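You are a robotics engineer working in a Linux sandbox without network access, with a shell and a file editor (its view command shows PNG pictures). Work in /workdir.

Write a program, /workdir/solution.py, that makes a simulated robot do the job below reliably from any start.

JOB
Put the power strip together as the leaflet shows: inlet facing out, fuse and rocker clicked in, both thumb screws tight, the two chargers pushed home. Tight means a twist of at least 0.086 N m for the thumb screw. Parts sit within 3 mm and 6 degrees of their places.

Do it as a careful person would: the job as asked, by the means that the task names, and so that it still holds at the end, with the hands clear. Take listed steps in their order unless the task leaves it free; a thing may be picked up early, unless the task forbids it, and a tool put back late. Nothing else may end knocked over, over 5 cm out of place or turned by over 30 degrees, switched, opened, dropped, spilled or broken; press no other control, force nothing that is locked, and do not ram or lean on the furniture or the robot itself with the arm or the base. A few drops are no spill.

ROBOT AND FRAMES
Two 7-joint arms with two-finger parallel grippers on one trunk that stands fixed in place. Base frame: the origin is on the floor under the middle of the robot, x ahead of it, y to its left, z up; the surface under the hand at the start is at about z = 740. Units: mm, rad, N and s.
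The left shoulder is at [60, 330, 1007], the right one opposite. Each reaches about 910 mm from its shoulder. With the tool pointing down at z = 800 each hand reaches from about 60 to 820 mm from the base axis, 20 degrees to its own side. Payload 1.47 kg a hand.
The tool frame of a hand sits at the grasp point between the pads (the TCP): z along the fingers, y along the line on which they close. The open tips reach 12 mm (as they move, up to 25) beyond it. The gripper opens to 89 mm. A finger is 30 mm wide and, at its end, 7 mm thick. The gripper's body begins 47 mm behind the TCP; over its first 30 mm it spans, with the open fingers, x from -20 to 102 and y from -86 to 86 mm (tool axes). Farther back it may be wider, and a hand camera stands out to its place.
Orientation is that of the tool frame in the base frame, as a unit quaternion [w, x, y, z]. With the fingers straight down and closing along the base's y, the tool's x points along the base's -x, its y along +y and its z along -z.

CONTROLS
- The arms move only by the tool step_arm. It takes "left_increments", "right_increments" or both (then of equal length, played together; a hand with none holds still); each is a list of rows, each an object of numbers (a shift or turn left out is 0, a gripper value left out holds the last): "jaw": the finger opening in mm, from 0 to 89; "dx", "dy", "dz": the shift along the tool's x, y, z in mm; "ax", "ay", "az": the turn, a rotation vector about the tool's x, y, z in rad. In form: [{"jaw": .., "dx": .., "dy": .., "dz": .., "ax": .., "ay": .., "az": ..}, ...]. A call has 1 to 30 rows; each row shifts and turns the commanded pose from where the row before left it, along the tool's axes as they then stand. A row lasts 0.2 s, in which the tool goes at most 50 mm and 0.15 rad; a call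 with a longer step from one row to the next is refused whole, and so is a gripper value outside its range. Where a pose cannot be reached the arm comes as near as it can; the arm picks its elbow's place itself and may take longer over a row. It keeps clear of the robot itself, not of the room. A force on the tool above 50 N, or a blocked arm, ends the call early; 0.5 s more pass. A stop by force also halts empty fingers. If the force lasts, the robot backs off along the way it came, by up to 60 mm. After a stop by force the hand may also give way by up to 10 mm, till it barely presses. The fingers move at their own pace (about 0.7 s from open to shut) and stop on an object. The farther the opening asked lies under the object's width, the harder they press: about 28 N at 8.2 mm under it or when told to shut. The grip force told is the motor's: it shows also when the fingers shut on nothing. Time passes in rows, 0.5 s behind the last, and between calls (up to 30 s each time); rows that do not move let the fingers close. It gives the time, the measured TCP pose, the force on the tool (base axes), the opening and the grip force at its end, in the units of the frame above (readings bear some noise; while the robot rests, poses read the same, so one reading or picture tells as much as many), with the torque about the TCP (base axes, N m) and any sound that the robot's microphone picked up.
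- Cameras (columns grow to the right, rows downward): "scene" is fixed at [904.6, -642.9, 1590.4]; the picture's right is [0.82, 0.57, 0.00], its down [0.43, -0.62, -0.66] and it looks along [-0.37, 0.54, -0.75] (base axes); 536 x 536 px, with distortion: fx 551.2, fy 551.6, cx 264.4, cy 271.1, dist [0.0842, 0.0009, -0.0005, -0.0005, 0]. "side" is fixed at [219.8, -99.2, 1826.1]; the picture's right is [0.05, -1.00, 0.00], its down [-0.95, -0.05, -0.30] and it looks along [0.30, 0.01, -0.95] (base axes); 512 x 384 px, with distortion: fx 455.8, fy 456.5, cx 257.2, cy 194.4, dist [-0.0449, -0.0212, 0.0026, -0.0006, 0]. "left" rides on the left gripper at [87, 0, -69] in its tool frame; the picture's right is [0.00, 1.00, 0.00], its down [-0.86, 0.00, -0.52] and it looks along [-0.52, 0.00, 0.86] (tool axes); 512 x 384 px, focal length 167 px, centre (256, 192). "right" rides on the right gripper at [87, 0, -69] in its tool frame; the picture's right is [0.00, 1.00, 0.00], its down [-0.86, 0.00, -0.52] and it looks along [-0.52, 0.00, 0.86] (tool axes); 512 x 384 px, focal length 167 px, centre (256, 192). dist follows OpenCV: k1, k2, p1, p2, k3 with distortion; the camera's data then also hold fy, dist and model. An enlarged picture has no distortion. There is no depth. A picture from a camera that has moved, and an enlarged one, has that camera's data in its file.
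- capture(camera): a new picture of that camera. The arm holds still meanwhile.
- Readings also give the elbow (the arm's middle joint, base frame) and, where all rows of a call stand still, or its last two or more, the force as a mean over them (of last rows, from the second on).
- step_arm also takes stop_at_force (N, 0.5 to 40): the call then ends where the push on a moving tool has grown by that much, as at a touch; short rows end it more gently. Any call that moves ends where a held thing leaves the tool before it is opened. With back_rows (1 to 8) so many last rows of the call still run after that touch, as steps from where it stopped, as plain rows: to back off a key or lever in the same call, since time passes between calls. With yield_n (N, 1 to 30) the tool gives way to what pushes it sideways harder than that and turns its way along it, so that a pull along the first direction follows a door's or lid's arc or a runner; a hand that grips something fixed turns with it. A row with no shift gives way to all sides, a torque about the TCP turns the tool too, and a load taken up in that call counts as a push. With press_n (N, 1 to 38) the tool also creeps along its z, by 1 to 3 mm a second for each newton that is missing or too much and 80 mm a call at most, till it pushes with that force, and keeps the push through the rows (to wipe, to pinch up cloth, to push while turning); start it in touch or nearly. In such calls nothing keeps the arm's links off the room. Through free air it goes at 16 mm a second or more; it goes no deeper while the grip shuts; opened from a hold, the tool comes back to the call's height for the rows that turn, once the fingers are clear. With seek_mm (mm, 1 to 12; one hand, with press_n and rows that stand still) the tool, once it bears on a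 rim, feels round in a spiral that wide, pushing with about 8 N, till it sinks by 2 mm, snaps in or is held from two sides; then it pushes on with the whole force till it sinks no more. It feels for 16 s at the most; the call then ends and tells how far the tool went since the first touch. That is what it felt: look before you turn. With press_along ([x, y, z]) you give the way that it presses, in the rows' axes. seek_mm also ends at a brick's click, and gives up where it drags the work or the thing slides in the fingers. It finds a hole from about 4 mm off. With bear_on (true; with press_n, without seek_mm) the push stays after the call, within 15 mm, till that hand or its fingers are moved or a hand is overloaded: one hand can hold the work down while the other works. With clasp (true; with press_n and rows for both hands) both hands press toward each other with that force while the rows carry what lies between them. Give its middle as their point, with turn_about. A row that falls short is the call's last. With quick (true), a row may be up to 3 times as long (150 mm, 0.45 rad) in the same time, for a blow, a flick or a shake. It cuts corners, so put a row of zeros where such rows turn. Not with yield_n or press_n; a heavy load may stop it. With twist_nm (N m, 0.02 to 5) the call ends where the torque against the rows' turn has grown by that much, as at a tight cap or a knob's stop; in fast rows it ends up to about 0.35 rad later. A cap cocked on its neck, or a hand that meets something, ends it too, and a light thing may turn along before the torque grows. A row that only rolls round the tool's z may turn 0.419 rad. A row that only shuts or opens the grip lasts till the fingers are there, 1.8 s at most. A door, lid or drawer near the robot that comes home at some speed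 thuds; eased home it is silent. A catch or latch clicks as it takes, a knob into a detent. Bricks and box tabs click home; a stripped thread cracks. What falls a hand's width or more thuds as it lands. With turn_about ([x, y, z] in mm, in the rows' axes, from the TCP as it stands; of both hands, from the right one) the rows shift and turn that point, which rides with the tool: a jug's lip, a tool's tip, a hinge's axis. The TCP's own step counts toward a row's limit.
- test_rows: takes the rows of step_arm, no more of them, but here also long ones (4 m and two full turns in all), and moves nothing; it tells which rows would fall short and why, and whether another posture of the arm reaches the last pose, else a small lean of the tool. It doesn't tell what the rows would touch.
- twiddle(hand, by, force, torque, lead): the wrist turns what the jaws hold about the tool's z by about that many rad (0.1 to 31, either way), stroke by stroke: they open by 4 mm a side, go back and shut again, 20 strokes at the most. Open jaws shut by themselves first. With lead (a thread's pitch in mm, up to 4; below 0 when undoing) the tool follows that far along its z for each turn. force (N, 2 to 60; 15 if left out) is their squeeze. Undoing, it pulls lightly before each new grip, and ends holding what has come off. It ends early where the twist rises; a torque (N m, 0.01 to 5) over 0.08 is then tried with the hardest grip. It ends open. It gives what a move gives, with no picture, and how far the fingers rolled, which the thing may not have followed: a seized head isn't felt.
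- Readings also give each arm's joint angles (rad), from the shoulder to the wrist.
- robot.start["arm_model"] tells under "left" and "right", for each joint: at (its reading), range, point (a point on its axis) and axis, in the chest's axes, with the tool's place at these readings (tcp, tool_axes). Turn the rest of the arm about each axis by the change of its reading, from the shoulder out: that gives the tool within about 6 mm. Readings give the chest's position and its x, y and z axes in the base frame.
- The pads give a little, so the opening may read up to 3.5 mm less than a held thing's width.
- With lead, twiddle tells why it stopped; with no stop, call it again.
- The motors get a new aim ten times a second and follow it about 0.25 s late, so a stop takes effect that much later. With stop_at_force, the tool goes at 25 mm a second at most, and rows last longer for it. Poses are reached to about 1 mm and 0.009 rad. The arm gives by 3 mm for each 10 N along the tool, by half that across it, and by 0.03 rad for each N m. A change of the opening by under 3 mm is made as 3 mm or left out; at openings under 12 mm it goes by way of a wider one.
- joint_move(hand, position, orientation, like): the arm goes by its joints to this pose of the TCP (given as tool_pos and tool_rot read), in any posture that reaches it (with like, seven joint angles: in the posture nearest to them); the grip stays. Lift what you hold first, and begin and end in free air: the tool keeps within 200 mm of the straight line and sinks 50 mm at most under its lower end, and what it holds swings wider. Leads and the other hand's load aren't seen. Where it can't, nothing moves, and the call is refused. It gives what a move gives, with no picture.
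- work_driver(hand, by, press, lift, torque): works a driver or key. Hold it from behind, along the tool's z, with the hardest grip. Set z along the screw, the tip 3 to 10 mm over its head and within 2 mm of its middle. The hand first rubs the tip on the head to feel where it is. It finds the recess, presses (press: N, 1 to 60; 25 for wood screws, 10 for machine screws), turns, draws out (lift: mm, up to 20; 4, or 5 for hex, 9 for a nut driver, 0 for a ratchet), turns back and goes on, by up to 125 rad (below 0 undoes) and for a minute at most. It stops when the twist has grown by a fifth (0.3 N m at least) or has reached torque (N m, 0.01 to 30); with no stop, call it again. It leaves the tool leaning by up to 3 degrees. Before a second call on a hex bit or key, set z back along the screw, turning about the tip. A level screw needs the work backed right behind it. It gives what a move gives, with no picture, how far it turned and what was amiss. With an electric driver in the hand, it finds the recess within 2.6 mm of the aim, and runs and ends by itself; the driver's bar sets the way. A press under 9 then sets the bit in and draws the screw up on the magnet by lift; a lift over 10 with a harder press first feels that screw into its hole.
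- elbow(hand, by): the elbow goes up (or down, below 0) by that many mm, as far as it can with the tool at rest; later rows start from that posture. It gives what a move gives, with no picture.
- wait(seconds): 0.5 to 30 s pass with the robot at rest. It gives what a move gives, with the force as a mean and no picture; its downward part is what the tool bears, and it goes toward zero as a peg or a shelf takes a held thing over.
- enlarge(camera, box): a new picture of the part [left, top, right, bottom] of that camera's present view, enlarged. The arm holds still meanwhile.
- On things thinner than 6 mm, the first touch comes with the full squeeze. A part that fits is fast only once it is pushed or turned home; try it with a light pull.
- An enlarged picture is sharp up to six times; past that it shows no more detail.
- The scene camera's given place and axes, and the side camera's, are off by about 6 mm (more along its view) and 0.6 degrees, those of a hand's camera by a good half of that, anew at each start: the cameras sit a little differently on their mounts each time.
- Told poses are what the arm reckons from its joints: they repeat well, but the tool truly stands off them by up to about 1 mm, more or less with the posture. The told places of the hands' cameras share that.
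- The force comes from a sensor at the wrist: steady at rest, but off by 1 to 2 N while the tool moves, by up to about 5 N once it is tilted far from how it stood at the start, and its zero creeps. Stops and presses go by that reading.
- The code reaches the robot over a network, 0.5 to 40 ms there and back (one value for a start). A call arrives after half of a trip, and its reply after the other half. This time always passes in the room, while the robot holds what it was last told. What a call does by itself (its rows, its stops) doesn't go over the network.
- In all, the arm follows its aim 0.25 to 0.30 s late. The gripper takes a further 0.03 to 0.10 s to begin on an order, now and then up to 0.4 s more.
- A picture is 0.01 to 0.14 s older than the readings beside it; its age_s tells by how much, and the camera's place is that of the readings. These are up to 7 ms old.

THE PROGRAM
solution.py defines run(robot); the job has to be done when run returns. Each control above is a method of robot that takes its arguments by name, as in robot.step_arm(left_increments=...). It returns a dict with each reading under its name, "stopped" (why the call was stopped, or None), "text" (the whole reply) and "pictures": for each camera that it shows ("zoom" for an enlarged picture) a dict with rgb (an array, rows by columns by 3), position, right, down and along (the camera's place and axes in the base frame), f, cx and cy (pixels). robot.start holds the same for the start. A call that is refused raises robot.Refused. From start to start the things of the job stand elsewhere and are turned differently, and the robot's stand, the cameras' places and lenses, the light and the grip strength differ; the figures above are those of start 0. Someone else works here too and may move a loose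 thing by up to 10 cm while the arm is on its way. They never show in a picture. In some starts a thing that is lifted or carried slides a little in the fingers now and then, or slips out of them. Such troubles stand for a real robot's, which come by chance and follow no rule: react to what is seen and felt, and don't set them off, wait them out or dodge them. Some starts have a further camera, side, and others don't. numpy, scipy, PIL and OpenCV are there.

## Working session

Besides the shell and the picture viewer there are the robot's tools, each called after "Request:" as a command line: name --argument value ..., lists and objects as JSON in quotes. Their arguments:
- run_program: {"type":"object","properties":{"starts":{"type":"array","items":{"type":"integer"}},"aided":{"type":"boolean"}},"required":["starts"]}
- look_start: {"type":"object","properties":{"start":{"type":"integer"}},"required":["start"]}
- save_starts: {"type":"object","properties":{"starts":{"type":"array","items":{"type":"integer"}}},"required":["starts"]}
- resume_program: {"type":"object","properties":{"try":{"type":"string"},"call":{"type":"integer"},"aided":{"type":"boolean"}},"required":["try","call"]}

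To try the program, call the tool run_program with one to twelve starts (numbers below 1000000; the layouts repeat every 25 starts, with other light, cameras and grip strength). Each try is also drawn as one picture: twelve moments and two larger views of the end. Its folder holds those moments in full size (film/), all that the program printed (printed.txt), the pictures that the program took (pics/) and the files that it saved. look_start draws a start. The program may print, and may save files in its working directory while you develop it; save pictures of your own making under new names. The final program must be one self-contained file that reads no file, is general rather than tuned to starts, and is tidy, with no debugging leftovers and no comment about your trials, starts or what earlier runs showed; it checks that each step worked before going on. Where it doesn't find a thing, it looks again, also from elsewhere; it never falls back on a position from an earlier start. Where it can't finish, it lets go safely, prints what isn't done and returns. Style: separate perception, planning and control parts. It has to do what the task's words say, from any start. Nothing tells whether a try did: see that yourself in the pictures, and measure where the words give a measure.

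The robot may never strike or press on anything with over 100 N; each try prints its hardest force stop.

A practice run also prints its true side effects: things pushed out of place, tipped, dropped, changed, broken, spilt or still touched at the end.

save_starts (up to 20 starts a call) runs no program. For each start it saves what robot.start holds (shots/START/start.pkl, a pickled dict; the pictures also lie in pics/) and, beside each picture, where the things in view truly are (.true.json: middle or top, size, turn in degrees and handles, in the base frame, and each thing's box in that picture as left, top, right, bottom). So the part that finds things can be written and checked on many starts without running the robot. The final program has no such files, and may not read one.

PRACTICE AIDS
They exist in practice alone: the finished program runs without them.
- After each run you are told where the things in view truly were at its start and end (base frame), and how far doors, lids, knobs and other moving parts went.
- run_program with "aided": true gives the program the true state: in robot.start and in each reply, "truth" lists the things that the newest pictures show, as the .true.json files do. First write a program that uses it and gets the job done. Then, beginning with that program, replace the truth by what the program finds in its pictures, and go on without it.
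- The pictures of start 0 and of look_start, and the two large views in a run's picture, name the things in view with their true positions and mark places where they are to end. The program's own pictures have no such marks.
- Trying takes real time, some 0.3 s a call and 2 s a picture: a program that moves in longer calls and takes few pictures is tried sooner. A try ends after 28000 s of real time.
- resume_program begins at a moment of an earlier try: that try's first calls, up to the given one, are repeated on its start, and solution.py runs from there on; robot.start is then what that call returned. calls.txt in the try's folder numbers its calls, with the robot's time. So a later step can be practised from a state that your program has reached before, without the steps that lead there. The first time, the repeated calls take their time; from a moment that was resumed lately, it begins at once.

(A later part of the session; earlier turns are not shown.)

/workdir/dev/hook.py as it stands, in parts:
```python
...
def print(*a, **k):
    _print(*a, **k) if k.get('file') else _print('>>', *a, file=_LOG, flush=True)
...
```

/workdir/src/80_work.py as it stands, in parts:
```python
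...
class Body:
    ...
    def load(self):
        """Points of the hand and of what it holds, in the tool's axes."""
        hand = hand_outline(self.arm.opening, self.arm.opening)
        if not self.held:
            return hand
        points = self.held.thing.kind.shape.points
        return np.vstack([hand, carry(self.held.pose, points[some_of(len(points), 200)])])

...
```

Request:
run_program --starts '[8003,8105,8206,8308,8409,8510,8612,8713,8817,8919,9120,9224]'

```text
start 8003: the program ran to its end; ended at 1167 s after 681 calls; force stops 0; side effects: none; picture: runs/056_start8003/film.png
truly, at the start (base frame, mm): copper earth bar middle [272.0, 53.0, 749.0], turned 86.0 degrees; brass contact rail middle [448.0, 229.0, 758.0], turned -92.0 degrees; brass contact rail middle [554.0, 137.0, 750.0], turned -115.0 degrees; mains inlet middle [311.0, -246.0, 752.0], turned -17.0 degrees; switch block middle [331.0, 50.0, 759.0], turned 26.0 degrees; socket cup middle [510.0, -372.0, 758.0], turned -47.0 degrees; socket cup middle [461.0, -297.0, 758.0], turned -99.0 degrees; socket cup middle [299.0, -386.0, 758.0], turned 50.0 degrees; socket cup middle [623.0, -357.0, 758.0], turned 38.0 degrees; strip cover middle [548.0, -140.0, 756.0], turned -85.0 degrees; cartridge fuse middle [350.0, -171.0, 743.0], turned -69.0 degrees; red rocker middle [283.0, -127.0, 748.0], turned 44.0 degrees; thumb screw middle [393.0, 360.0, 749.0], turned -56.0 degrees; thumb screw middle [277.0, 246.0, 749.0], turned -17.0 degrees; green charger middle [300.0, 349.0, 758.0], turned -134.0 degrees; yellow charger middle [675.0, 314.0, 758.0], turned 89.0 degrees
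truly, at the end (base frame, mm): copper earth bar middle [435.0, -119.0, 762.0], turned -90.0 degrees; brass contact rail middle [426.0, -119.0, 763.0], turned 90.0 degrees; brass contact rail middle [445.0, -119.0, 763.0], turned 90.0 degrees; mains inlet middle [435.0, 64.0, 765.0], turned -90.0 degrees; switch block middle [435.0, -4.0, 772.0], turned -90.0 degrees; socket cup middle [435.0, -50.0, 771.0], turned 90.0 degrees; socket cup middle [435.0, -96.0, 771.0], turned 90.0 degrees; socket cup middle [434.0, -188.0, 771.0], turned -90.0 degrees; socket cup middle [434.0, -142.0, 771.0], turned -90.0 degrees; strip cover middle [435.0, -81.0, 775.0], turned -90.0 degrees; cartridge fuse middle [436.0, 24.0, 766.0], turned 90.0 degrees; red rocker middle [435.0, -4.0, 793.0], turned -90.0 degrees; thumb screw middle [435.0, 46.0, 792.0], turned 51.0 degrees; thumb screw middle [435.0, -225.0, 792.0], turned 144.0 degrees; green charger middle [434.0, -50.0, 792.0], turned 90.0 degrees; yellow charger middle [434.0, -142.0, 792.0], turned 90.0 degrees
socket cup: a part isn't where it was
The power strip is assembled.

start 8105: the program ran to its end; ended at 1081 s after 711 calls; force stops 0; side effects: none; picture: runs/056_start8105/film.png
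truly, at the start (base frame, mm): copper earth bar middle [625.0, 190.0, 757.0], turned -90.0 degrees; brass contact rail middle [688.0, 190.0, 758.0], turned -87.0 degrees; brass contact rail middle [837.0, 109.0, 750.0], turned -123.0 degrees; mains inlet middle [452.0, -75.0, 752.0], turned 25.0 degrees; switch block middle [620.0, -328.0, 759.0], turned -161.0 degrees; socket cup middle [724.0, -390.0, 758.0], turned 175.0 degrees; socket cup middle [568.0, -574.0, 758.0], turned 52.0 degrees; socket cup middle [526.0, -219.0, 758.0], turned -14.0 degrees; socket cup middle [621.0, -449.0, 758.0], turned 111.0 degrees; strip cover middle [727.0, -153.0, 756.0], turned -95.0 degrees; cartridge fuse middle [501.0, -44.0, 743.0], turned -90.0 degrees; red rocker middle [565.0, -360.0, 748.0], turned -180.0 degrees; thumb screw middle [825.0, -51.0, 749.0], turned -88.0 degrees; thumb screw middle [516.0, -83.0, 749.0], turned -150.0 degrees; green charger middle [463.0, 27.0, 758.0], turned -74.0 degrees; yellow charger middle [479.0, 252.0, 758.0], turned 102.0 degrees
truly, at the end (base frame, mm): copper earth bar middle [635.0, -168.0, 762.0], turned -90.0 degrees; brass contact rail middle [644.0, -168.0, 763.0], turned -90.0 degrees; brass contact rail middle [625.0, -168.0, 763.0], turned -90.0 degrees; mains inlet middle [635.0, 16.0, 765.0], turned -90.0 degrees; switch block middle [635.0, -53.0, 772.0], turned 90.0 degrees; socket cup middle [634.0, -191.0, 771.0], turned 90.0 degrees; socket cup middle [634.0, -237.0, 771.0], turned 90.0 degrees; socket cup middle [634.0, -99.0, 771.0], turned 90.0 degrees; socket cup middle [634.0, -145.0, 771.0], turned -90.0 degrees; strip cover middle [635.0, -129.0, 775.0], turned -90.0 degrees; red rocker middle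 [635.0, -53.0, 793.0], turned -90.0 degrees; thumb screw middle [860.0, 3.0, 749.0], turned -8.0 degrees; thumb screw middle [635.0, -3.0, 792.0], turned -163.0 degrees; green charger middle [463.0, 27.0, 758.0], turned -74.0 degrees; yellow charger middle [479.0, 252.0, 758.0], turned 102.0 degrees
socket cup: the part slipped from the fingers
thumb screw: a part isn't where it was
thumb screw: no grip on the thumb screw was found
thumb screw: no grip on the thumb screw was found
thumb screw: no grip on the thumb screw was found
thumb screw: no grip on the thumb screw was found
thumb screw: no grip on the thumb screw was found
thumb screw: no grip on the thumb screw was found
thumb screw: no grip on the thumb screw was found
thumb screw: no grip on the thumb screw was found
thumb screw: no grip on the thumb screw was found
Giving up: no grip on the thumb screw was found
Not done: thumb screw, green charger, yellow charger

start 8206: the program ran to its end; ended at 1160 s after 650 calls; force stops 0; side effects: none; picture: runs/056_start8206/film.png
truly, at the start (base frame, mm): copper earth bar middle [525.0, 240.0, 757.0], turned -90.0 degrees; brass contact rail middle [563.0, 244.0, 758.0], turned -95.0 degrees; brass contact rail middle [699.0, 191.0, 755.0], turned -171.0 degrees; mains inlet middle [469.0, -119.0, 752.0], turned 134.0 degrees; switch block middle [700.0, 137.0, 759.0], turned -4.0 degrees; socket cup middle [493.0, -312.0, 758.0], turned 97.0 degrees; socket cup middle [445.0, -390.0, 758.0], turned -106.0 degrees; socket cup middle [569.0, -352.0, 758.0], turned -68.0 degrees; socket cup middle [697.0, -334.0, 758.0], turned -161.0 degrees; strip cover middle [676.0, -95.0, 756.0], turned -85.0 degrees; cartridge fuse middle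 [439.0, 16.0, 743.0], turned -66.0 degrees; red rocker middle [372.0, -190.0, 748.0], turned 75.0 degrees; thumb screw middle [638.0, -101.0, 749.0], turned -174.0 degrees; thumb screw middle [415.0, 254.0, 749.0], turned -23.0 degrees; green charger middle [622.0, 121.0, 758.0], turned -84.0 degrees; yellow charger middle [454.0, 79.0, 758.0], turned -146.0 degrees
truly, at the end (base frame, mm): copper earth bar middle [534.0, -118.0, 762.0], turned 90.0 degrees; brass contact rail middle [544.0, -118.0, 763.0], turned 90.0 degrees; brass contact rail middle [525.0, -118.0, 763.0], turned 90.0 degrees; mains inlet middle [534.0, 66.0, 765.0], turned -90.0 degrees; switch block middle [534.0, -4.0, 772.0], turned -90.0 degrees; socket cup middle [534.0, -95.0, 771.0], turned -90.0 degrees; socket cup middle [534.0, -142.0, 771.0], turned 90.0 degrees; socket cup middle [534.0, -50.0, 771.0], turned 90.0 degrees; socket cup middle [534.0, -187.0, 771.0], turned 90.0 degrees; strip cover middle [534.0, -79.0, 775.0], turned -90.0 degrees; cartridge fuse middle [535.0, 25.0, 766.0], turned -90.0 degrees; red rocker middle [534.0, -4.0, 793.0], turned -91.0 degrees; thumb screw middle [534.0, -224.0, 792.0], turned 165.0 degrees; thumb screw middle [534.0, 47.0, 792.0], turned -119.0 degrees; green charger middle [534.0, -50.0, 792.0], turned 90.0 degrees; yellow charger middle [533.0, -142.0, 792.0], turned -90.0 degrees
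The power strip is assembled.

start 8308: the program ran to its end; ended at 1189 s after 691 calls; force stops 0; side effects: none; picture: runs/056_start8308/film.png
truly, at the start (base frame, mm): copper earth bar middle [711.0, 158.0, 754.0], turned 152.0 degrees; brass contact rail middle [505.0, 23.0, 750.0], turned -2.0 degrees; brass contact rail middle [462.0, 321.0, 750.0], turned -152.0 degrees; mains inlet middle [388.0, 67.0, 752.0], turned 96.0 degrees; switch block middle [393.0, -266.0, 759.0], turned -149.0 degrees; socket cup middle [712.0, -528.0, 758.0], turned -45.0 degrees; socket cup middle [432.0, -578.0, 758.0], turned -135.0 degrees; socket cup middle [511.0, -465.0, 758.0], turned -125.0 degrees; socket cup middle [595.0, -418.0, 758.0], turned 101.0 degrees; strip cover middle [635.0, -177.0, 756.0], turned -97.0 degrees; cartridge fuse middle [374.0, -171.0, 743.0], turned -105.0 degrees; red rocker middle [471.0, -193.0, 748.0], turned 90.0 degrees; thumb screw middle [717.0, -132.0, 749.0], turned 148.0 degrees; thumb screw middle [506.0, 189.0, 757.0], turned 135.0 degrees; green charger middle [426.0, -56.0, 758.0], turned -31.0 degrees; yellow charger middle [679.0, 38.0, 758.0], turned -61.0 degrees
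truly, at the end (base frame, mm): copper earth bar middle [534.0, -218.0, 762.0], turned 90.0 degrees; brass contact rail middle [525.0, -218.0, 763.0], turned -90.0 degrees; brass contact rail middle [544.0, -218.0, 763.0], turned -90.0 degrees; mains inlet middle [534.0, -35.0, 765.0], turned -90.0 degrees; switch block middle [534.0, -104.0, 772.0], turned 90.0 degrees; socket cup middle [534.0, -288.0, 771.0], turned 90.0 degrees; socket cup middle [534.0, -196.0, 771.0], turned 90.0 degrees; socket cup middle [534.0, -242.0, 771.0], turned -90.0 degrees; socket cup middle [534.0, -150.0, 771.0], turned -90.0 degrees; strip cover middle [534.0, -179.0, 775.0], turned -90.0 degrees; cartridge fuse middle [535.0, -75.0, 766.0], turned -90.0 degrees; red rocker middle [534.0, -104.0, 793.0], turned 90.0 degrees; thumb screw middle [534.0, -324.0, 792.0], turned -77.0 degrees; thumb screw middle [534.0, -53.0, 792.0], turned 62.0 degrees; green charger middle [534.0, -150.0, 792.0], turned -90.0 degrees; yellow charger middle [534.0, -242.0, 792.0], turned -90.0 degrees
socket cup: a part isn't where it was
The power strip is assembled.

start 8409: the program ran to its end; ended at 1171 s after 679 calls; force stops 0; side effects: none; picture: runs/056_start8409/film.png
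truly, at the start (base frame, mm): copper earth bar middle [675.0, 290.0, 757.0], turned -90.0 degrees; brass contact rail middle [771.0, 438.0, 750.0], turned 165.0 degrees; brass contact rail middle [812.0, 344.0, 756.0], turned 18.0 degrees; mains inlet middle [534.0, 288.0, 752.0], turned 95.0 degrees; switch block middle [602.0, 46.0, 759.0], turned -79.0 degrees; socket cup middle [521.0, -289.0, 758.0], turned 99.0 degrees; socket cup middle [672.0, -276.0, 758.0], turned 120.0 degrees; socket cup middle [525.0, -80.0, 758.0], turned -146.0 degrees; socket cup middle [682.0, -380.0, 758.0], turned -112.0 degrees; strip cover middle [810.0, -28.0, 756.0], turned -87.0 degrees; cartridge fuse middle [581.0, 6.0, 743.0], turned -115.0 degrees; red rocker middle [573.0, 151.0, 748.0], turned 157.0 degrees; thumb screw middle [763.0, 232.0, 757.0], turned -56.0 degrees; thumb screw middle [822.0, 165.0, 749.0], turned 74.0 degrees; green charger middle [514.0, 107.0, 758.0], turned -112.0 degrees; yellow charger middle [559.0, 213.0, 758.0], turned -100.0 degrees
truly, at the end (base frame, mm): copper earth bar middle [685.0, -69.0, 762.0], turned -90.0 degrees; brass contact rail middle [694.0, -68.0, 763.0], turned 90.0 degrees; brass contact rail middle [675.0, -68.0, 763.0], turned 90.0 degrees; mains inlet middle [684.0, 115.0, 765.0], turned -90.0 degrees; switch block middle [684.0, 46.0, 772.0], turned 90.0 degrees; socket cup middle [684.0, -45.0, 771.0], turned -90.0 degrees; socket cup middle [684.0, 0.0, 771.0], turned 90.0 degrees; socket cup middle [684.0, -137.0, 771.0], turned 90.0 degrees; socket cup middle [684.0, -91.0, 771.0], turned 90.0 degrees; strip cover middle [684.0, -30.0, 775.0], turned -90.0 degrees; cartridge fuse middle [684.0, 75.0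, 766.0], turned 90.0 degrees; red rocker middle [684.0, 46.0, 793.0], turned -90.0 degrees; thumb screw middle [684.0, 97.0, 792.0], turned 79.0 degrees; thumb screw middle [684.0, -174.0, 792.0], turned 163.0 degrees; green charger middle [683.0, 0.0, 792.0], turned -90.0 degrees; yellow charger middle [683.0, -91.0, 792.0], turned 90.0 degrees
socket cup: a part isn't where it was
The power strip is assembled.

start 8510: the program ran to its end; ended at 1159 s after 642 calls; force stops 0; side effects: none; picture: runs/056_start8510/film.png
truly, at the start (base frame, mm): copper earth bar middle [511.0, 329.0, 757.0], turned -89.0 degrees; brass contact rail middle [730.0, 345.0, 750.0], turned -23.0 degrees; brass contact rail middle [613.0, 340.0, 758.0], turned -90.0 degrees; mains inlet middle [362.0, 18.0, 752.0], turned -17.0 degrees; switch block middle [462.0, 97.0, 759.0], turned -142.0 degrees; socket cup middle [516.0, -186.0, 758.0], turned 74.0 degrees; socket cup middle [415.0, -315.0, 758.0], turned -133.0 degrees; socket cup middle [710.0, -98.0, 758.0], turned -169.0 degrees; socket cup middle [495.0, -403.0, 758.0], turned 40.0 degrees; strip cover middle [624.0, -45.0, 756.0], turned 87.0 degrees; cartridge fuse middle [407.0, 93.0, 743.0], turned -74.0 degrees; red rocker middle [377.0, -124.0, 748.0], turned -50.0 degrees; thumb screw middle [461.0, 0.0, 749.0], turned -110.0 degrees; thumb screw middle [436.0, 200.0, 749.0], turned 69.0 degrees; green charger middle [356.0, 284.0, 758.0], turned -180.0 degrees; yellow charger middle [703.0, 172.0, 758.0], turned -113.0 degrees
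truly, at the end (base frame, mm): copper earth bar middle [535.0, -19.0, 762.0], turned -90.0 degrees; brass contact rail middle [526.0, -19.0, 763.0], turned 90.0 degrees; brass contact rail middle [544.0, -19.0, 763.0], turned -90.0 degrees; mains inlet middle [535.0, 164.0, 765.0], turned -90.0 degrees; switch block middle [535.0, 96.0, 772.0], turned 90.0 degrees; socket cup middle [535.0, 50.0, 771.0], turned -90.0 degrees; socket cup middle [535.0, -43.0, 771.0], turned 90.0 degrees; socket cup middle [535.0, -88.0, 771.0], turned 90.0 degrees; socket cup middle [535.0, 4.0, 771.0], turned -90.0 degrees; strip cover middle [535.0, 20.0, 775.0], turned -90.0 degrees; cartridge fuse middle [536.0, 124.0, 766.0], turned 90.0 degrees; red rocker middle [535.0, 96.0, 793.0], turned -90.0 degrees; thumb screw middle [535.0, -125.0, 792.0], turned -60.0 degrees; thumb screw middle [535.0, 146.0, 792.0], turned -179.0 degrees; green charger middle [534.0, 50.0, 792.0], turned -90.0 degrees; yellow charger middle [534.0, -43.0, 792.0], turned -90.0 degrees
The power strip is assembled.

start 8612: the program ran to its end; ended at 1168 s after 710 calls; force stops 0; side effects: none; picture: runs/056_start8612/film.png
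truly, at the start (base frame, mm): copper earth bar middle [609.0, 280.0, 755.0], turned 91.0 degrees; brass contact rail middle [652.0, 192.0, 758.0], turned 85.0 degrees; brass contact rail middle [745.0, 232.0, 750.0], turned -65.0 degrees; mains inlet middle [486.0, 62.0, 752.0], turned 142.0 degrees; switch block middle [527.0, -38.0, 759.0], turned -30.0 degrees; socket cup middle [585.0, -465.0, 758.0], turned 138.0 degrees; socket cup middle [737.0, -485.0, 758.0], turned -89.0 degrees; socket cup middle [551.0, -249.0, 758.0], turned -12.0 degrees; socket cup middle [549.0, -333.0, 758.0], turned -14.0 degrees; strip cover middle [774.0, -268.0, 756.0], turned -74.0 degrees; cartridge fuse middle [476.0, -220.0, 743.0], turned -97.0 degrees; red rocker middle [571.0, -399.0, 748.0], turned -176.0 degrees; thumb screw middle [748.0, -9.0, 749.0], turned 143.0 degrees; thumb screw middle [572.0, -152.0, 749.0], turned -43.0 degrees; green charger middle [800.0, -53.0, 758.0], turned -149.0 degrees; yellow charger middle [483.0, -121.0, 758.0], turned -83.0 degrees
truly, at the end (base frame, mm): copper earth bar middle [635.0, -219.0, 762.0], turned 90.0 degrees; brass contact rail middle [625.0, -219.0, 763.0], turned -90.0 degrees; brass contact rail middle [644.0, -219.0, 763.0], turned -90.0 degrees; mains inlet middle [634.0, -36.0, 765.0], turned -90.0 degrees; switch block middle [634.0, -104.0, 772.0], turned 90.0 degrees; socket cup middle [634.0, -196.0, 771.0], turned -90.0 degrees; socket cup middle [634.0, -288.0, 771.0], turned 90.0 degrees; socket cup middle [634.0, -150.0, 771.0], turned 90.0 degrees; socket cup middle [634.0, -243.0, 771.0], turned 90.0 degrees; strip cover middle [634.0, -181.0, 775.0], turned -90.0 degrees; cartridge fuse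 middle [635.0, -76.0, 766.0], turned -90.0 degrees; red rocker middle [634.0, -104.0, 793.0], turned -88.0 degrees; thumb screw middle [634.0, -54.0, 792.0], turned 135.0 degrees; thumb screw middle [635.0, -325.0, 792.0], turned -63.0 degrees; green charger middle [633.0, -150.0, 792.0], turned 90.0 degrees; yellow charger middle [633.0, -243.0, 792.0], turned -90.0 degrees
The power strip is assembled.

start 8713: the program ran to its end; ended at 1115 s after 588 calls; force stops 0; side effects: none; picture: runs/056_start8713/film.png
truly, at the start (base frame, mm): copper earth bar middle [625.0, 290.0, 757.0], turned -90.0 degrees; brass contact rail middle [652.0, 329.0, 758.0], turned 87.0 degrees; brass contact rail middle [686.0, 164.0, 750.0], turned -178.0 degrees; mains inlet middle [483.0, 287.0, 752.0], turned -9.0 degrees; switch block middle [474.0, 351.0, 759.0], turned -48.0 degrees; socket cup middle [529.0, -89.0, 758.0], turned 89.0 degrees; socket cup middle [543.0, -395.0, 758.0], turned -175.0 degrees; socket cup middle [540.0, -268.0, 758.0], turned 108.0 degrees; socket cup middle [689.0, -298.0, 758.0], turned -85.0 degrees; strip cover middle [731.0, -84.0, 756.0], turned -90.0 degrees; cartridge fuse middle [520.0, -30.0, 753.0], turned -90.0 degrees; red rocker middle [520.0, 53.0, 748.0], turned -62.0 degrees; thumb screw middle [534.0, 410.0, 749.0], turned 49.0 degrees; thumb screw middle [776.0, 297.0, 749.0], turned -56.0 degrees; green charger middle [489.0, 126.0, 758.0], turned 70.0 degrees; yellow charger middle [606.0, 475.0, 758.0], turned -114.0 degrees
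truly, at the end (base frame, mm): copper earth bar middle [635.0, -70.0, 762.0], turned 90.0 degrees; brass contact rail middle [625.0, -69.0, 763.0], turned 90.0 degrees; brass contact rail middle [644.0, -69.0, 763.0], turned -90.0 degrees; mains inlet middle [635.0, 114.0, 765.0], turned -90.0 degrees; switch block middle [635.0, 45.0, 772.0], turned 90.0 degrees; socket cup middle [635.0, -93.0, 771.0], turned -90.0 degrees; socket cup middle [635.0, -139.0, 771.0], turned 90.0 degrees; socket cup middle [635.0, -1.0, 771.0], turned -90.0 degrees; socket cup middle [635.0, -46.0, 771.0], turned 90.0 degrees; strip cover middle [635.0, -30.0, 775.0], turned -90.0 degrees; cartridge fuse middle [635.0, 74.0, 766.0], turned -90.0 degrees; red rocker middle [635.0, 45.0, 793.0], turned 90.0 degrees; thumb screw middle [635.0, -175.0, 792.0], turned -81.0 degrees; thumb screw middle [635.0, 96.0, 792.0], turned 68.0 degrees; green charger middle [634.0, -1.0, 792.0], turned 90.0 degrees; yellow charger middle [634.0, -92.0, 792.0], turned 90.0 degrees
The power strip is assembled.

start 8817: the program ran to its end; ended at 1182 s after 665 calls; force stops 0; side effects: none; picture: runs/056_start8817/film.png
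truly, at the start (base frame, mm): copper earth bar middle [577.0, 17.0, 749.0], turned 7.0 degrees; brass contact rail middle [569.0, 140.0, 758.0], turned -90.0 degrees; brass contact rail middle [492.0, 270.0, 756.0], turned -76.0 degrees; mains inlet middle [371.0, 95.0, 752.0], turned 70.0 degrees; switch block middle [461.0, -113.0, 759.0], turned -105.0 degrees; socket cup middle [411.0, -624.0, 758.0], turned 81.0 degrees; socket cup middle [415.0, -317.0, 758.0], turned 4.0 degrees; socket cup middle [556.0, -485.0, 758.0], turned 18.0 degrees; socket cup middle [470.0, -486.0, 758.0], turned -167.0 degrees; strip cover middle [634.0, -194.0, 756.0], turned -98.0 degrees; cartridge fuse middle [419.0, -162.0, 743.0], turned -93.0 degrees; red rocker middle [402.0, -57.0, 748.0], turned -106.0 degrees; thumb screw middle [601.0, 126.0, 757.0], turned -87.0 degrees; thumb screw middle [348.0, -196.0, 749.0], turned -33.0 degrees; green charger middle [688.0, 109.0, 758.0], turned -112.0 degrees; yellow charger middle [389.0, 242.0, 758.0], turned -55.0 degrees
truly, at the end (base frame, mm): copper earth bar middle [534.0, -219.0, 762.0], turned -90.0 degrees; brass contact rail middle [544.0, -219.0, 763.0], turned 90.0 degrees; brass contact rail middle [525.0, -219.0, 763.0], turned -90.0 degrees; mains inlet middle [534.0, -36.0, 765.0], turned -90.0 degrees; switch block middle [534.0, -104.0, 772.0], turned 90.0 degrees; socket cup middle [534.0, -151.0, 771.0], turned -90.0 degrees; socket cup middle [534.0, -288.0, 771.0], turned -90.0 degrees; socket cup middle [534.0, -196.0, 771.0], turned -90.0 degrees; socket cup middle [534.0, -242.0, 771.0], turned 90.0 degrees; strip cover middle [535.0, -181.0, 775.0], turned -90.0 degrees; cartridge fuse middle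 [534.0, -76.0, 766.0], turned -90.0 degrees; red rocker middle [534.0, -104.0, 793.0], turned 90.0 degrees; thumb screw middle [535.0, -325.0, 792.0], turned 134.0 degrees; thumb screw middle [534.0, -54.0, 792.0], turned -57.0 degrees; green charger middle [534.0, -151.0, 792.0], turned -90.0 degrees; yellow charger middle [534.0, -242.0, 792.0], turned -90.0 degrees
The power strip is assembled.

start 8919: the program ran to its end; ended at 1105 s after 592 calls; force stops 0; side effects: none; picture: runs/056_start8919/film.png
truly, at the start (base frame, mm): copper earth bar middle [710.0, 211.0, 749.0], turned 90.0 degrees; brass contact rail middle [644.0, 93.0, 758.0], turned 91.0 degrees; brass contact rail middle [775.0, 137.0, 750.0], turned -116.0 degrees; mains inlet middle [473.0, -51.0, 752.0], turned 102.0 degrees; switch block middle [664.0, -246.0, 759.0], turned 82.0 degrees; socket cup middle [616.0, -417.0, 758.0], turned -3.0 degrees; socket cup middle [629.0, -553.0, 758.0], turned -98.0 degrees; socket cup middle [791.0, -496.0, 758.0], turned -79.0 degrees; socket cup middle [685.0, -359.0, 758.0], turned -141.0 degrees; strip cover middle [740.0, -152.0, 756.0], turned -91.0 degrees; cartridge fuse middle [464.0, -208.0, 743.0], turned -104.0 degrees; red rocker middle [439.0, 63.0, 748.0], turned -127.0 degrees; thumb screw middle [653.0, -103.0, 749.0], turned 38.0 degrees; thumb screw middle [411.0, -47.0, 749.0], turned -36.0 degrees; green charger middle [433.0, 154.0, 758.0], turned 23.0 degrees; yellow charger middle [615.0, 310.0, 758.0], turned 87.0 degrees
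truly, at the end (base frame, mm): copper earth bar middle [584.0, -170.0, 762.0], turned 90.0 degrees; brass contact rail middle [594.0, -169.0, 763.0], turned -90.0 degrees; brass contact rail middle [575.0, -169.0, 763.0], turned -90.0 degrees; mains inlet middle [584.0, 14.0, 765.0], turned -90.0 degrees; switch block middle [584.0, -55.0, 772.0], turned -90.0 degrees; socket cup middle [584.0, -100.0, 771.0], turned 90.0 degrees; socket cup middle [584.0, -147.0, 771.0], turned 90.0 degrees; socket cup middle [584.0, -239.0, 771.0], turned 90.0 degrees; socket cup middle [584.0, -193.0, 771.0], turned 90.0 degrees; strip cover middle [584.0, -130.0, 775.0], turned -90.0 degrees; cartridge fuse middle [585.0, -26.0, 766.0], turned -90.0 degrees; red rocker middle [584.0, -55.0, 793.0], turned -90.0 degrees; thumb screw middle [585.0, -275.0, 792.0], turned -60.0 degrees; thumb screw middle [584.0, -4.0, 792.0], turned -163.0 degrees; green charger middle [583.0, -100.0, 792.0], turned 90.0 degrees; yellow charger middle [584.0, -193.0, 792.0], turned 90.0 degrees
The power strip is assembled.

start 9120: the program ran to its end; ended at 1099 s after 620 calls; force stops 0; side effects: none; picture: runs/056_start9120/film.png
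truly, at the start (base frame, mm): copper earth bar middle [575.0, 140.0, 757.0], turned -90.0 degrees; brass contact rail middle [619.0, 140.0, 758.0], turned -90.0 degrees; brass contact rail middle [759.0, 101.0, 750.0], turned 76.0 degrees; mains inlet middle [426.0, 248.0, 752.0], turned 114.0 degrees; switch block middle [433.0, 35.0, 759.0], turned 79.0 degrees; socket cup middle [768.0, -477.0, 758.0], turned 143.0 degrees; socket cup middle [546.0, -410.0, 758.0], turned -49.0 degrees; socket cup middle [659.0, -369.0, 758.0], turned 16.0 degrees; socket cup middle [450.0, -379.0, 758.0], turned -70.0 degrees; strip cover middle [738.0, -259.0, 756.0], turned -90.0 degrees; cartridge fuse middle [474.0, -80.0, 743.0], turned -113.0 degrees; red rocker middle [489.0, -284.0, 748.0], turned 21.0 degrees; thumb screw middle [418.0, -184.0, 749.0], turned 26.0 degrees; thumb screw middle [649.0, -247.0, 749.0], turned -125.0 degrees; green charger middle [660.0, 153.0, 766.0], turned -117.0 degrees; yellow charger middle [436.0, 168.0, 758.0], turned 96.0 degrees
truly, at the end (base frame, mm): copper earth bar middle [585.0, -218.0, 762.0], turned 90.0 degrees; brass contact rail middle [594.0, -218.0, 763.0], turned 90.0 degrees; brass contact rail middle [575.0, -218.0, 763.0], turned 90.0 degrees; mains inlet middle [584.0, -35.0, 765.0], turned -90.0 degrees; switch block middle [584.0, -103.0, 772.0], turned -90.0 degrees; socket cup middle [585.0, -241.0, 771.0], turned -90.0 degrees; socket cup middle [584.0, -149.0, 771.0], turned 90.0 degrees; socket cup middle [584.0, -287.0, 771.0], turned -90.0 degrees; socket cup middle [584.0, -195.0, 771.0], turned 90.0 degrees; strip cover middle [584.0, -179.0, 775.0], turned -90.0 degrees; cartridge fuse middle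 [585.0, -75.0, 766.0], turned -90.0 degrees; red rocker middle [584.0, -103.0, 793.0], turned 90.0 degrees; thumb screw middle [585.0, -324.0, 792.0], turned -109.0 degrees; thumb screw middle [584.0, -53.0, 792.0], turned 123.0 degrees; green charger middle [584.0, -149.0, 792.0], turned 90.0 degrees; yellow charger middle [584.0, -241.0, 792.0], turned 90.0 degrees
The power strip is assembled.

start 9224: the program ran to its end; ended at 1209 s after 705 calls; force stops 0; side effects: none; picture: runs/056_start9224/film.png
truly, at the start (base frame, mm): copper earth bar middle [566.0, 200.0, 757.0], turned -98.0 degrees; brass contact rail middle [634.0, 330.0, 758.0], turned -91.0 degrees; brass contact rail middle [676.0, 172.0, 758.0], turned -84.0 degrees; mains inlet middle [516.0, -4.0, 752.0], turned 150.0 degrees; switch block middle [516.0, -168.0, 759.0], turned 161.0 degrees; socket cup middle [431.0, -138.0, 758.0], turned -175.0 degrees; socket cup middle [463.0, -326.0, 758.0], turned -51.0 degrees; socket cup middle [494.0, -248.0, 758.0], turned -155.0 degrees; socket cup middle [613.0, -381.0, 758.0], turned -165.0 degrees; strip cover middle [706.0, -101.0, 756.0], turned -90.0 degrees; cartridge fuse middle [470.0, -80.0, 753.0], turned -90.0 degrees; red rocker middle [438.0, -1.0, 748.0], turned -163.0 degrees; thumb screw middle [646.0, -37.0, 749.0], turned 147.0 degrees; thumb screw middle [723.0, 312.0, 749.0], turned 115.0 degrees; green charger middle [509.0, 422.0, 758.0], turned 106.0 degrees; yellow charger middle [438.0, 122.0, 758.0], turned 174.0 degrees
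truly, at the end (base frame, mm): copper earth bar middle [585.0, -119.0, 762.0], turned 90.0 degrees; brass contact rail middle [575.0, -119.0, 763.0], turned -90.0 degrees; brass contact rail middle [594.0, -119.0, 763.0], turned -90.0 degrees; mains inlet middle [584.0, 64.0, 765.0], turned -90.0 degrees; switch block middle [584.0, -4.0, 772.0], turned -90.0 degrees; socket cup middle [585.0, -96.0, 771.0], turned 90.0 degrees; socket cup middle [584.0, -50.0, 771.0], turned 90.0 degrees; socket cup middle [584.0, -188.0, 771.0], turned 90.0 degrees; socket cup middle [584.0, -142.0, 771.0], turned 90.0 degrees; strip cover middle [584.0, -80.0, 775.0], turned -90.0 degrees; cartridge fuse middle [585.0, 24.0, 766.0], turned 90.0 degrees; red rocker middle [584.0, -4.0, 793.0], turned -90.0 degrees; thumb screw middle [584.0, -225.0, 792.0], turned -104.0 degrees; thumb screw middle [584.0, 46.0, 792.0], turned -163.0 degrees; green charger middle [584.0, -50.0, 791.0], turned 90.0 degrees; yellow charger middle [583.0, -142.0, 792.0], turned 90.0 degrees
inlet: the fingers shut to 0.0 mm, not on the inlet
The power strip is assembled.
```

View /workdir/runs/056_start8105/film.png

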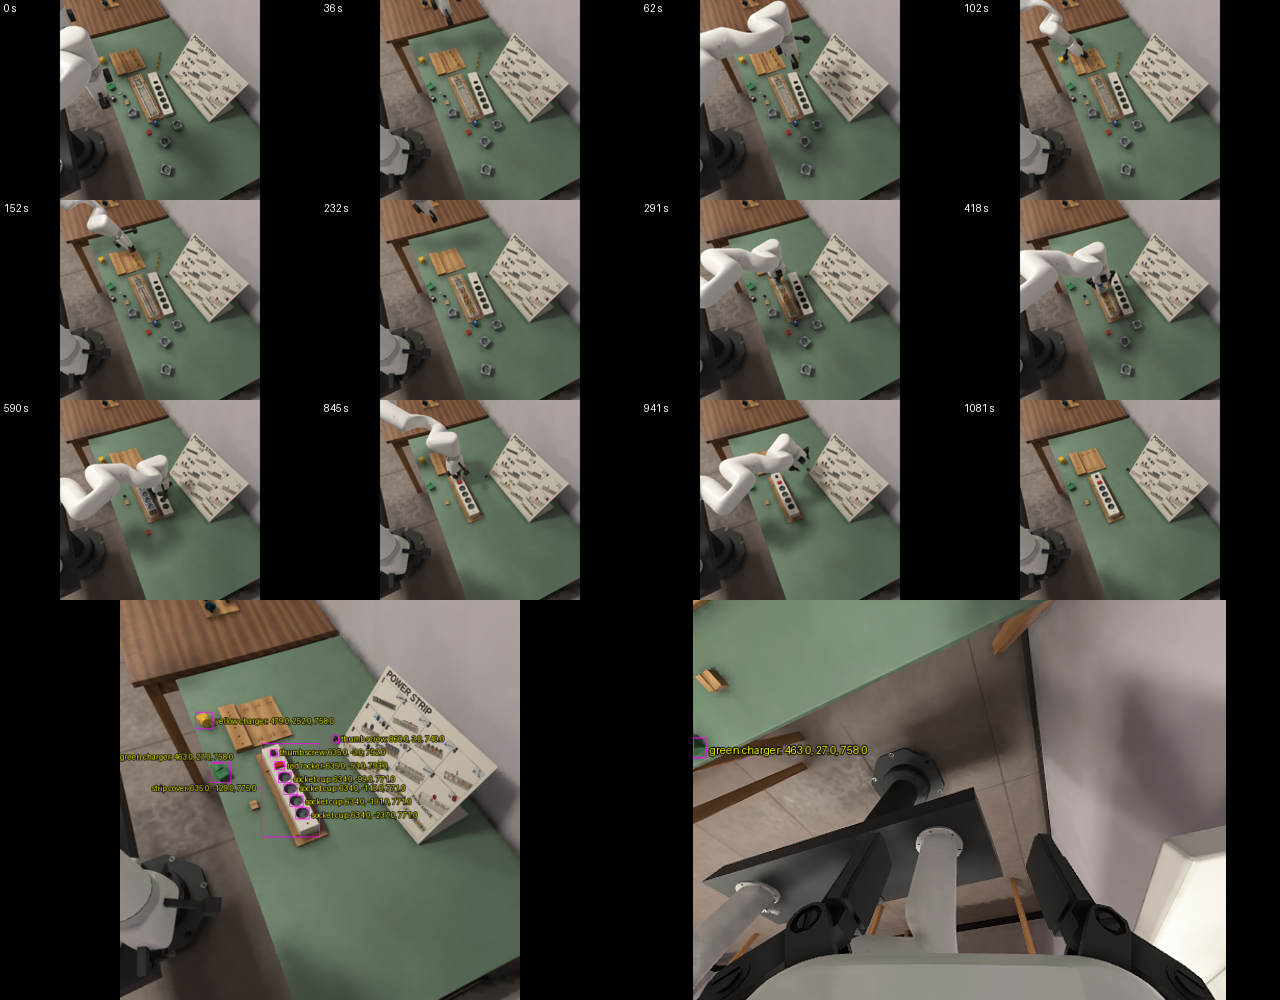

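```bash
cd /workdir; for f in runs/*_start*/state_0.pkl; do s=${f#*start}; s=${s%%/*}; [ $((s%25)) = 5 ] && echo $f; done; cat src/20_parts.py | sed -n 1,200p
```

```text
runs/019_start1405/state_0.pkl
runs/025_start1455/state_0.pkl
TABLE = 740
FLOOR = 6
SOCKETS = (-30, 16, 62, 108)
POSTS = (-126, 145)
ROUND = 24
MAKESHIFT = 6       # the drawback of a pinch that only serves to fetch a part nearer or to turn it over
MOST_CANT = 0.55    # the slope (sine) of the line that the fingers close on, up to which a part falls free of them


@dataclass(eq=False)
class Kind:
    """A kind of thing. A part's z points up as it is fitted, and its x runs along the strip, away from the inlet."""
    name: str
    shape: Shape
    colour: str                 # the one it is spotted by
    rests: tuple = (Z,)         # which of its directions may point up when it lies free, the likeliest first
    symmetry: int = 1           # how many turns about its z leave it as it was
    pinches: tuple = ()
    reversible: bool = False    # whether it is the same upside down
    unsteady: tuple = ()        # directions that may point up when it is let go, for it then falls into a rest
    most_cant: float = MOST_CANT
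    lean_cost: float = 1.0      # of a hand that leans at its seat, and so can't see well enough for a snug fit
    weight: float = 1.0         # N, at most

    @property
    def long(self):
        return self.shape.radius > 80

    @cached_property
    def twins(self):
        turns = [turn(Z * 2 * np.pi * k / self.symmetry) for k in range(self.symmetry)]
        return np.array([frame(t) for t in turns + [t @ turn(np.pi * X) for t in turns if self.reversible]])


def pinches(*spans, **drawbacks):
    """A box whose opposite faces the pads may take, with the drawback of doing so across each axis that is named."""
    return tuple((box(*spans, ""), "xyz".index(axis), drawback) for axis, drawback in drawbacks.items())


def charger(colour):
    solids = [box(12.8, 18, (2, 32), colour, bevel=3.8), rod(0, 0, 17.9, (-15.2, 2), colour, bevel=1.0),
              *mirrored(Y, rod(0, 9.5, 2, (-32, -15.2), "steel", bevel=0.8))]
    return Kind(colour + " charger", Shape(solids), colour, (unit(X - 0.176 * Z), Y, -Z), 2,
                pinches(9, 18, (5, 29), y=0.1) + pinches(12.8, 14, (5, 29), x=0.1) + pinches(1.5, 9.5, 32, z=1.5))


BASE = Kind("base", Shape([
    box(178, 47, (-7, 0), "wood"), *mirrored(X, box((160, 172), 20, (0, 8), "wood")),
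    *mirrored(X, *mirrored(Y, box((100, 150), (29.2, 41), (0, 8), "wood"))),
    box(160, 29, (0, FLOOR), "white"), box((-160, -157), 22.55, (FLOOR, 12), "white"),
    box((153.7, 160), 22.55, (FLOOR, 12), "white"), box((153.7, 156.3), 22.55, (12, 16.2), "white"),
    box((-132.05, -130.5), 15.7, (FLOOR, 12.4), "white"),
    box(around(-76, 13.7), 17.7, (FLOOR, 13.1), "white"), box(around(-76, 11.5), 15.5, (FLOOR, 13.1), "", hollow=True),
    box((-56.65, -54.45), 15.3, (FLOOR, 11.2), "white"), box((132.45, 134.65), 15.3, (FLOOR, 11.2), "white"),
    *(solid for x in POSTS for solid in (rod(x, 0, 4.2, (FLOOR, 30.3), "white"), rod(x, 0, 4.2, (30.3, 42), "yellow"),
                                         rod(x, 0, 2.2, (31, 42), "", hollow=True))),
    *mirrored(Y, box(160, (22.55, 29), (FLOOR, 12), "white"), box(156.3, (22.55, 25.4), (12, 16.2), "white"),
              box((-156.3, -153.7), (16.2, 22.55), (12, 16.2), "white"),
              box((-157, -132.05), (13.5, 15.7), (FLOOR, 12.4), "white"),
              box((-54.45, 132.45), (3.6, 5.5), (FLOOR, 11.2), "white"),
              box((-54.45, 132.45), (13.45, 15.3), (FLOOR, 11.2), "white"),
              *(box(around(x, 1.5), (15.3, 22.55), (FLOOR, 13.1), "white") for x in range(-53, 132, 46)),
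              box(around(-104, 5.9), around(12, 2.85), (FLOOR, 21.4), "yellow"),
              box(around(-104, 3.9), around(12, 2.85), (16.8, 21.4), "", hollow=True),
              box(around(-104, 4), (16.6, 18.5), (FLOOR, 20.1), "white"))], 2.5), "white")
RACK = Kind("rack", Shape([
    box(100, 104, (0, 8), "wood"), box((-100, -44), 104, (8, 22.5), "wood"),
    *mirrored(Y, *(box(around(x + side, 2.25), around(76, 7.9), (8, 12.2), "wood")
                   for x in (-10, 34, 80) for side in (-6.65, 6.65)))], 2.5), "wood")
CRADLE = Kind("cradle", Shape([box(14, 11, (0, 9.7), "wood"), *mirrored(X, box((3.9, 14), 11, (9.7, 12), "wood"))]),
              "wood", symmetry=2)
LEAFLET = Kind("leaflet", Shape([box((0, 20), 220, (0, 330), "white")], 7), "white")
LEAFLET_LEAN = 20 * DEG

BAR = Kind("earth bar",
           Shape([box(93, 3, (-9.5, -6.5), "copper"), box(6.75, 1.3, (-6.5, 9.5), "copper")], 1, most_samples=30),
           "copper", (Z, unit(Y - 0.105 * Z)), 2,
           (*pinches(6.75, 1.3, (-6.5, 9.5), x=0, y=1.5), *pinches(14, 3, (-9.5, -6.5), y=MAKESHIFT),
            *pinches(around(25, 14), 3, (-9.5, -6.5), z=MAKESHIFT)), unsteady=(unit(0.58 * Y + Z), unit(0.58 * Y - Z)))
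RAIL = Kind("rail", Shape([box(93, 3.45, (-10, -7), "yellow"),
                           *mirrored(X, *(box((x + 2.7 * side, x + 4.25 * side), 3.45, (-7, 10), "yellow")
                                          for x in (23, 69) for side in (1, -1)))]), "yellow", (Z, Y), 2,
            (*pinches(around(23, 4.25), 3.45, (-7, 10), x=0, y=1.5), *pinches(14, 3.45, (-10, -7), y=MAKESHIFT),
             *pinches(around(69, 4.25), 3.45, (-7, 10), x=MAKESHIFT),
             *pinches(around(46, 14), 3.45, (-10, -7), z=MAKESHIFT)), unsteady=(unit(0.58 * Y - Z),))
FUSE = Kind("fuse", Shape([rod(0, 0, 2.85, 10, "white"), *mirrored(Z, rod(0, 0, 3.15, (10, 16), "steel"))], 1), "white",
            (X,), ROUND, pinches(0.5, 3.15, 16, y=3) + pinches(2.5, 2.5, 16, z=0.1), reversible=True, weight=0)
SWITCH = Kind("switch block", Shape([box(10.85, 14.85, (-19, 13.2), "blue"), box(2.93, 4.9, (13.2, 19), "white")]),
              "blue", (Z, X, Y), 2, pinches(11, 15, (-19, 13.2), x=0, y=0.1))
INLET = Kind("inlet", Shape([box(11.86, 12.87, 12.5, "black")],
                            printed_outline=[(x, y, 12.52) for x, y in (
                                (-8.3, 0), (1, 7.6), (1, 2.85), (8.3, 2.85), (8.3, -2.85), (1, -2.85), (1, -7.6))]),
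             "black", (Z, -Z, X, -X, Y, -Y), 1, pinches(12, 13, 12.5, x=0, y=0.1))
CUP = Kind("socket cup", Shape([box(20.82, 21.82, (2, 18), "grey"), rod(0, 0, 19, (5.8, 18), "", hollow=True),
                                *mirrored(Y, rod(0, 9.5, 2.83, (2, 5.8), "", hollow=True),
                                          box(20.82, (19, 21.82), (-18, 2), "grey"))]), "grey",
           (Z, X, Y, -Z), 2, pinches(21, 22, 18, y=0.1) + pinches(21, 22, (2, 18), x=0.1))
COVER = Kind("cover", Shape([box(160, 29, 16.5, "white"), box(157, 26, (-16.5, 14), "", hollow=True),
                             box(around(-76, 9.6), 13.8, (14, 16.5), "", hollow=True),
                             *(rod(x, 0, 2.5, (14, 16.5), "", hollow=True) for x in POSTS),
                             *(rod(x, 0, 19.2, (14, 16.5), "", hollow=True) for x in SOCKETS)], 2.5), "white",
             (Z, Y, -Y, -Z), 1,
             (*pinches(16, 29, 16.5, y=0.1), *pinches(around(-7, 5), 4, (14, 16.5), x=2 * MAKESHIFT),
              *pinches(16, (26, 29), 16.5, y=MAKESHIFT, z=MAKESHIFT),
              *pinches(16, (-29, -26), 16.5, y=MAKESHIFT, z=MAKESHIFT)),
             unsteady=tuple(unit(side + up * Z) for side in (Y, -Y) for up in (-0.18, 1.2)), most_cant=1, weight=1.6)
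ROCKER = Kind("rocker", Shape([box(8.84, 12.84, (-8, -1.7), "red"), box(8.62, 12.62, (-1.7, 7.65), "red"),
                               box(3.7, 5.7, (-8, -1.7), "", hollow=True)]), "red",
              (Z, X, Y, -Z), 2, pinches(9, 13, 8, x=0, y=0.1), lean_cost=20)
SCREW = Kind("thumb screw", Shape([rod(0, 0, 8.89, (0.96, 11.04), "black"), rod(0, 0, 7.92, (0, 12), "black"),
                                   rod(0, 0, 1.9, (-12.2, 0), "steel", bevel=0.9)], 1), "black",
             (X, -Z), ROUND, (*pinches(1.5, 9, (1, 11), y=0.1), *pinches(1.5, 1.5, 12, z=0.1),
                              *pinches(0.5, 1.9, (-11, 0), y=MAKESHIFT)))
GREEN_CHARGER, YELLOW_CHARGER = charger("green"), charger("yellow")

WIDEST = 89
FINGER_AXES = frame(np.array([X, Z, -Y]).T)
CAMERA_IN_TOOL = frame(turn(-31.13 * DEG * Y) @ turn(90 * DEG * Z), (87, 0, -69))


def fingertip(opening):
    """How far the tips reach past the TCP: the fingers swing on links."""
    return np.sqrt(55 ** 2 - (opening / 2 - 9.035) ** 2) - 30.04


def plate(half, end, radius, z):
    """A layer of a finger, with its two rounded corners."""
    return [box(half, (end - 39, end - radius), z, "black"), box(half - radius, (end - radius, end), z, "black"),
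            *mirrored(X, rod(half - radius, end - radius, radius, z, "black"))]


def finger_shape(opening):
    """Both fingers as the camera sees them, in FINGER_AXES."""
    tip, face = fingertip(opening), opening / 2
    return Shape(mirrored(Z, *plate(14.62, tip - 1.49, 2.8, (face, face + 2)),
                          *plate(15.86, tip, 4.16, (face + 2, face + 6.93)),
                          *plate(7.8, tip - 8.35, 5.6, (face + 6.93, face + 13.9))))


@lru_cache(maxsize=None)
def hand_shape(shut, opened, with_camera=True):
    """The room that a hand takes while it goes between two openings, in FINGER_AXES."""
    tip, back, inner, outer = fingertip(shut), fingertip(opened), shut / 2, opened / 2
    camera = [box((70, 103), (-102, -60), 17, "black"), box((38, 70), (-128, -90), 8, "black")] if with_camera else []
    return Shape([*mirrored(Z, *plate(15.9, tip, 4.2, (inner, outer + 7)),
                            box(8, (back - 40, tip - 8), (inner, outer + 14), "black"),
                            box(14, (back - 53, tip - 38), (inner, outer + 24), "black"),
                            box(14, (back - 95, tip - 53), (6, outer + 42), "black")),
                  box(24, (-80, -46), 54, "white"), box(38, (-200, -80), 54, "white"),
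                  box((-57, -30), (-122, -79), 17, "black"), *camera])


def hand_outline(shut, opened):
    """The points of a hand that stand out, in the tool's axes."""
    tip, back, side = fingertip(shut), fingertip(opened), opened / 2
    return np.vstack([list(itertools.product(xs, (y, -y), (z,))) for xs, y, z in (
        ((-12.5, 12.5), side + 7, tip), ((-15.9, 15.9), side + 7, tip - 2.3), ((-14, 14), side + 24, tip - 38),
        ((-14, 14), side + 42, back - 53), ((-24, 24), 54, -46), ((-38, 38), 54, -80), ((-38, 38), 54, -200),
        ((-57,), 17, -79), ((-57,), 17, -122), ((70, 103), 17, -60), ((103,), 17, -102))])
```

```bash
cd /workdir && grep -n -i "leaflet" src/*.py | cut -c1-170; grep -n "def learn_leaflet\|def add_leaflet\|def .*leaflet" -A26 src/40_scene.py; python3 - <<'E'
import pickle,numpy as np
np.set_printoptions(precision=2,suppress=True)
d=pickle.load(open('runs/025_start1455/state_0.pkl','rb'))
for t in d['things']:
    if t[0] in('leaflet','thumb screw','base'): print(t[0],t[1][:3,3],t[1][:3,0],t[1][:3,2])
print(d['scene']['table_low'],d['scene']['table_high'])
pickle.dump(([(n,p,s) for n,p,s,_ in d['things']],d['scene']['table_low'],d['scene']['table_high']),open('d2/scene9005.pkl','wb'))
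E
awk '$2>915 && $2<1000' runs/056_start8105/calls.txt | awk '{printf "%s:%s:%s ", $1,$2,substr($4,1,4)}'
```

```text
src/00_head.py:1:"""Assembles the power strip in the order of its leaflet.
src/20_parts.py:72:LEAFLET = Kind("leaflet", Shape([box((0, 20), 220, (0, 330), "white")], 7), "white")
src/20_parts.py:73:LEAFLET_LEAN = 20 * DEG
src/40_scene.py:1:FIXTURES = (BASE, RACK, CRADLE, LEAFLET)
src/40_scene.py:155:            if not thing.loose and thing.kind is not LEAFLET:
src/40_scene.py:167:                              if thing not in without and thing.kind is not LEAFLET and thing.distance_to(middle) < 99]
src/40_scene.py:189:                          if s.colour == kind.colour or thing.kind is LEAFLET or (thing.loose and kind.colour in DULL)]
src/40_scene.py:301:        self.find_leaflet(picture)
src/40_scene.py:322:    def find_leaflet(self, picture):
src/40_scene.py:331:        self.things = [thing for thing in self.things if thing.kind is not LEAFLET]
src/40_scene.py:332:        white = cv2.morphologyEx(self.unexplained(picture, LEAFLET), cv2.MORPH_CLOSE, np.ones((9, 9)))
src/40_scene.py:341:        half_width = LEAFLET.shape.high[1]
src/40_scene.py:346:                self.things.append(Thing(LEAFLET, frame(axes @ turn(LEAFLET_LEAN * Y), place)))
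322:    def find_leaflet(self, picture):
323-        """Its foot is the longest straight border of a large white patch with table before it and none seen behind it.
324-
325-        While only a part of that has been seen, it is taken to go on at either end."""
326-        def gathered(known, mask):
327-            rows, columns = np.nonzero(mask[::2, ::2])
328-            seen = np.rint(picture.on_level(2 * np.c_[columns, rows], TABLE) / 4) * 4
329-            return np.unique(np.vstack([known, seen]), axis=0)
330-
331-        self.things = [thing for thing in self.things if thing.kind is not LEAFLET]
332-        white = cv2.morphologyEx(self.unexplained(picture, LEAFLET), cv2.MORPH_CLOSE, np.ones((9, 9)))
333-        white, table = cv2.morphologyEx(white, cv2.MORPH_OPEN, np.ones((25, 25))), np.uint8(picture.mask("table"))
334-        self.bare_table = gathered(self.bare_table, cv2.erode(table, np.ones((15, 15))))
335-        self.white_borders = points = gathered(self.white_borders, cv2.dilate(white, np.ones((9, 9))) * table)
336-        points = points[within(points[:, :2], self.table_low + (250, 60), self.table_high - (0, 60)).all(1)]
337-        points = points[KDTree(self.bare_table).query(points[:, None] + np.outer(range(30, 120, 8), X))[0].min(1) > 4]
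338-        for thing in self.of_kind(COVER):
339-            if thing.sure:
340-                points = points[(np.abs(carry(inverse(thing.pose), points)) > COVER.shape.high + 12)[:, :2].any(1)]
341-        half_width = LEAFLET.shape.high[1]
342-        axes, foot = longest_border(points, 2 * half_width + 10)
343-        if len(foot) > 40:
344-            for middle in {round(foot[:, 1].min() + half_width, -1), round(foot[:, 1].max() - half_width, -1)}:
345-                place = axes @ (foot[:, 0].mean(), middle, TABLE)
346-                self.things.append(Thing(LEAFLET, frame(axes @ turn(LEAFLET_LEAN * Y), place)))
base [ 636.15 -129.92  747.19] [ 0. -1.  0.] [0. 0. 1.]
thumb screw [517.04 -82.19 748.88] [-0. -0.  1.] [0.86 0.51 0.  ]
thumb screw [826.69 -49.86 748.93] [ 0. -0.  1.] [-0.04  1.    0.  ]
leaflet [ 882. -238.  740.] [ 0.93  0.11 -0.34] [0.34 0.04 0.94]
[ 430.41 -789.3 ] [1122.31  518.04]
580:915.8:join 581:915.8:enla 582:915.9:enla 583:915.9:enla 584:915.9:enla 585:916.2:enla 586:916.5:enla 587:917.0:enla 588:917.5:enla 589:918.0:enla 590:921.1:join 591:921.1:enla 592:923.9:join 593:923.9:enla 594:926.7:join 595:926.7:enla 596:933.7:step 597:936.4:join 598:936.4:enla 599:936.5:enla 600:936.5:enla 601:936.5:enla 602:936.8:enla 603:937.0:enla 604:937.3:enla 605:937.6:enla 606:941.0:join 607:941.0:enla 608:943.8:join 609:943.8:enla 610:946.6:join 611:946.6:enla 612:953.6:step 613:956.3:join 614:956.3:enla 615:956.4:enla 616:956.4:enla 617:956.4:enla 618:956.7:enla 619:957.0:enla 620:957.2:enla 621:957.6:enla 622:958.1:enla 623:961.4:join 624:961.4:enla 625:964.2:join 626:964.2:enla 627:967.0:join 628:967.0:enla 629:974.9:step 630:977.5:join 631:977.6:enla 632:977.6:enla 633:977.6:enla 634:977.7:enla 635:977.9:enla 636:978.4:enla 637:978.7:enla 638:979.1:enla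 639:982.1:join 640:982.2:enla 641:985.0:join 642:985.0:enla 643:987.8:join 644:987.8:enla 645:995.3:step 646:998.0:join 647:998.0:enla 648:998.0:enla 649:998.1:enla 650:998.1:enla 651:998.4:enla 652:998.6:enla 653:998.9:enla 654:999.3:enla 
```

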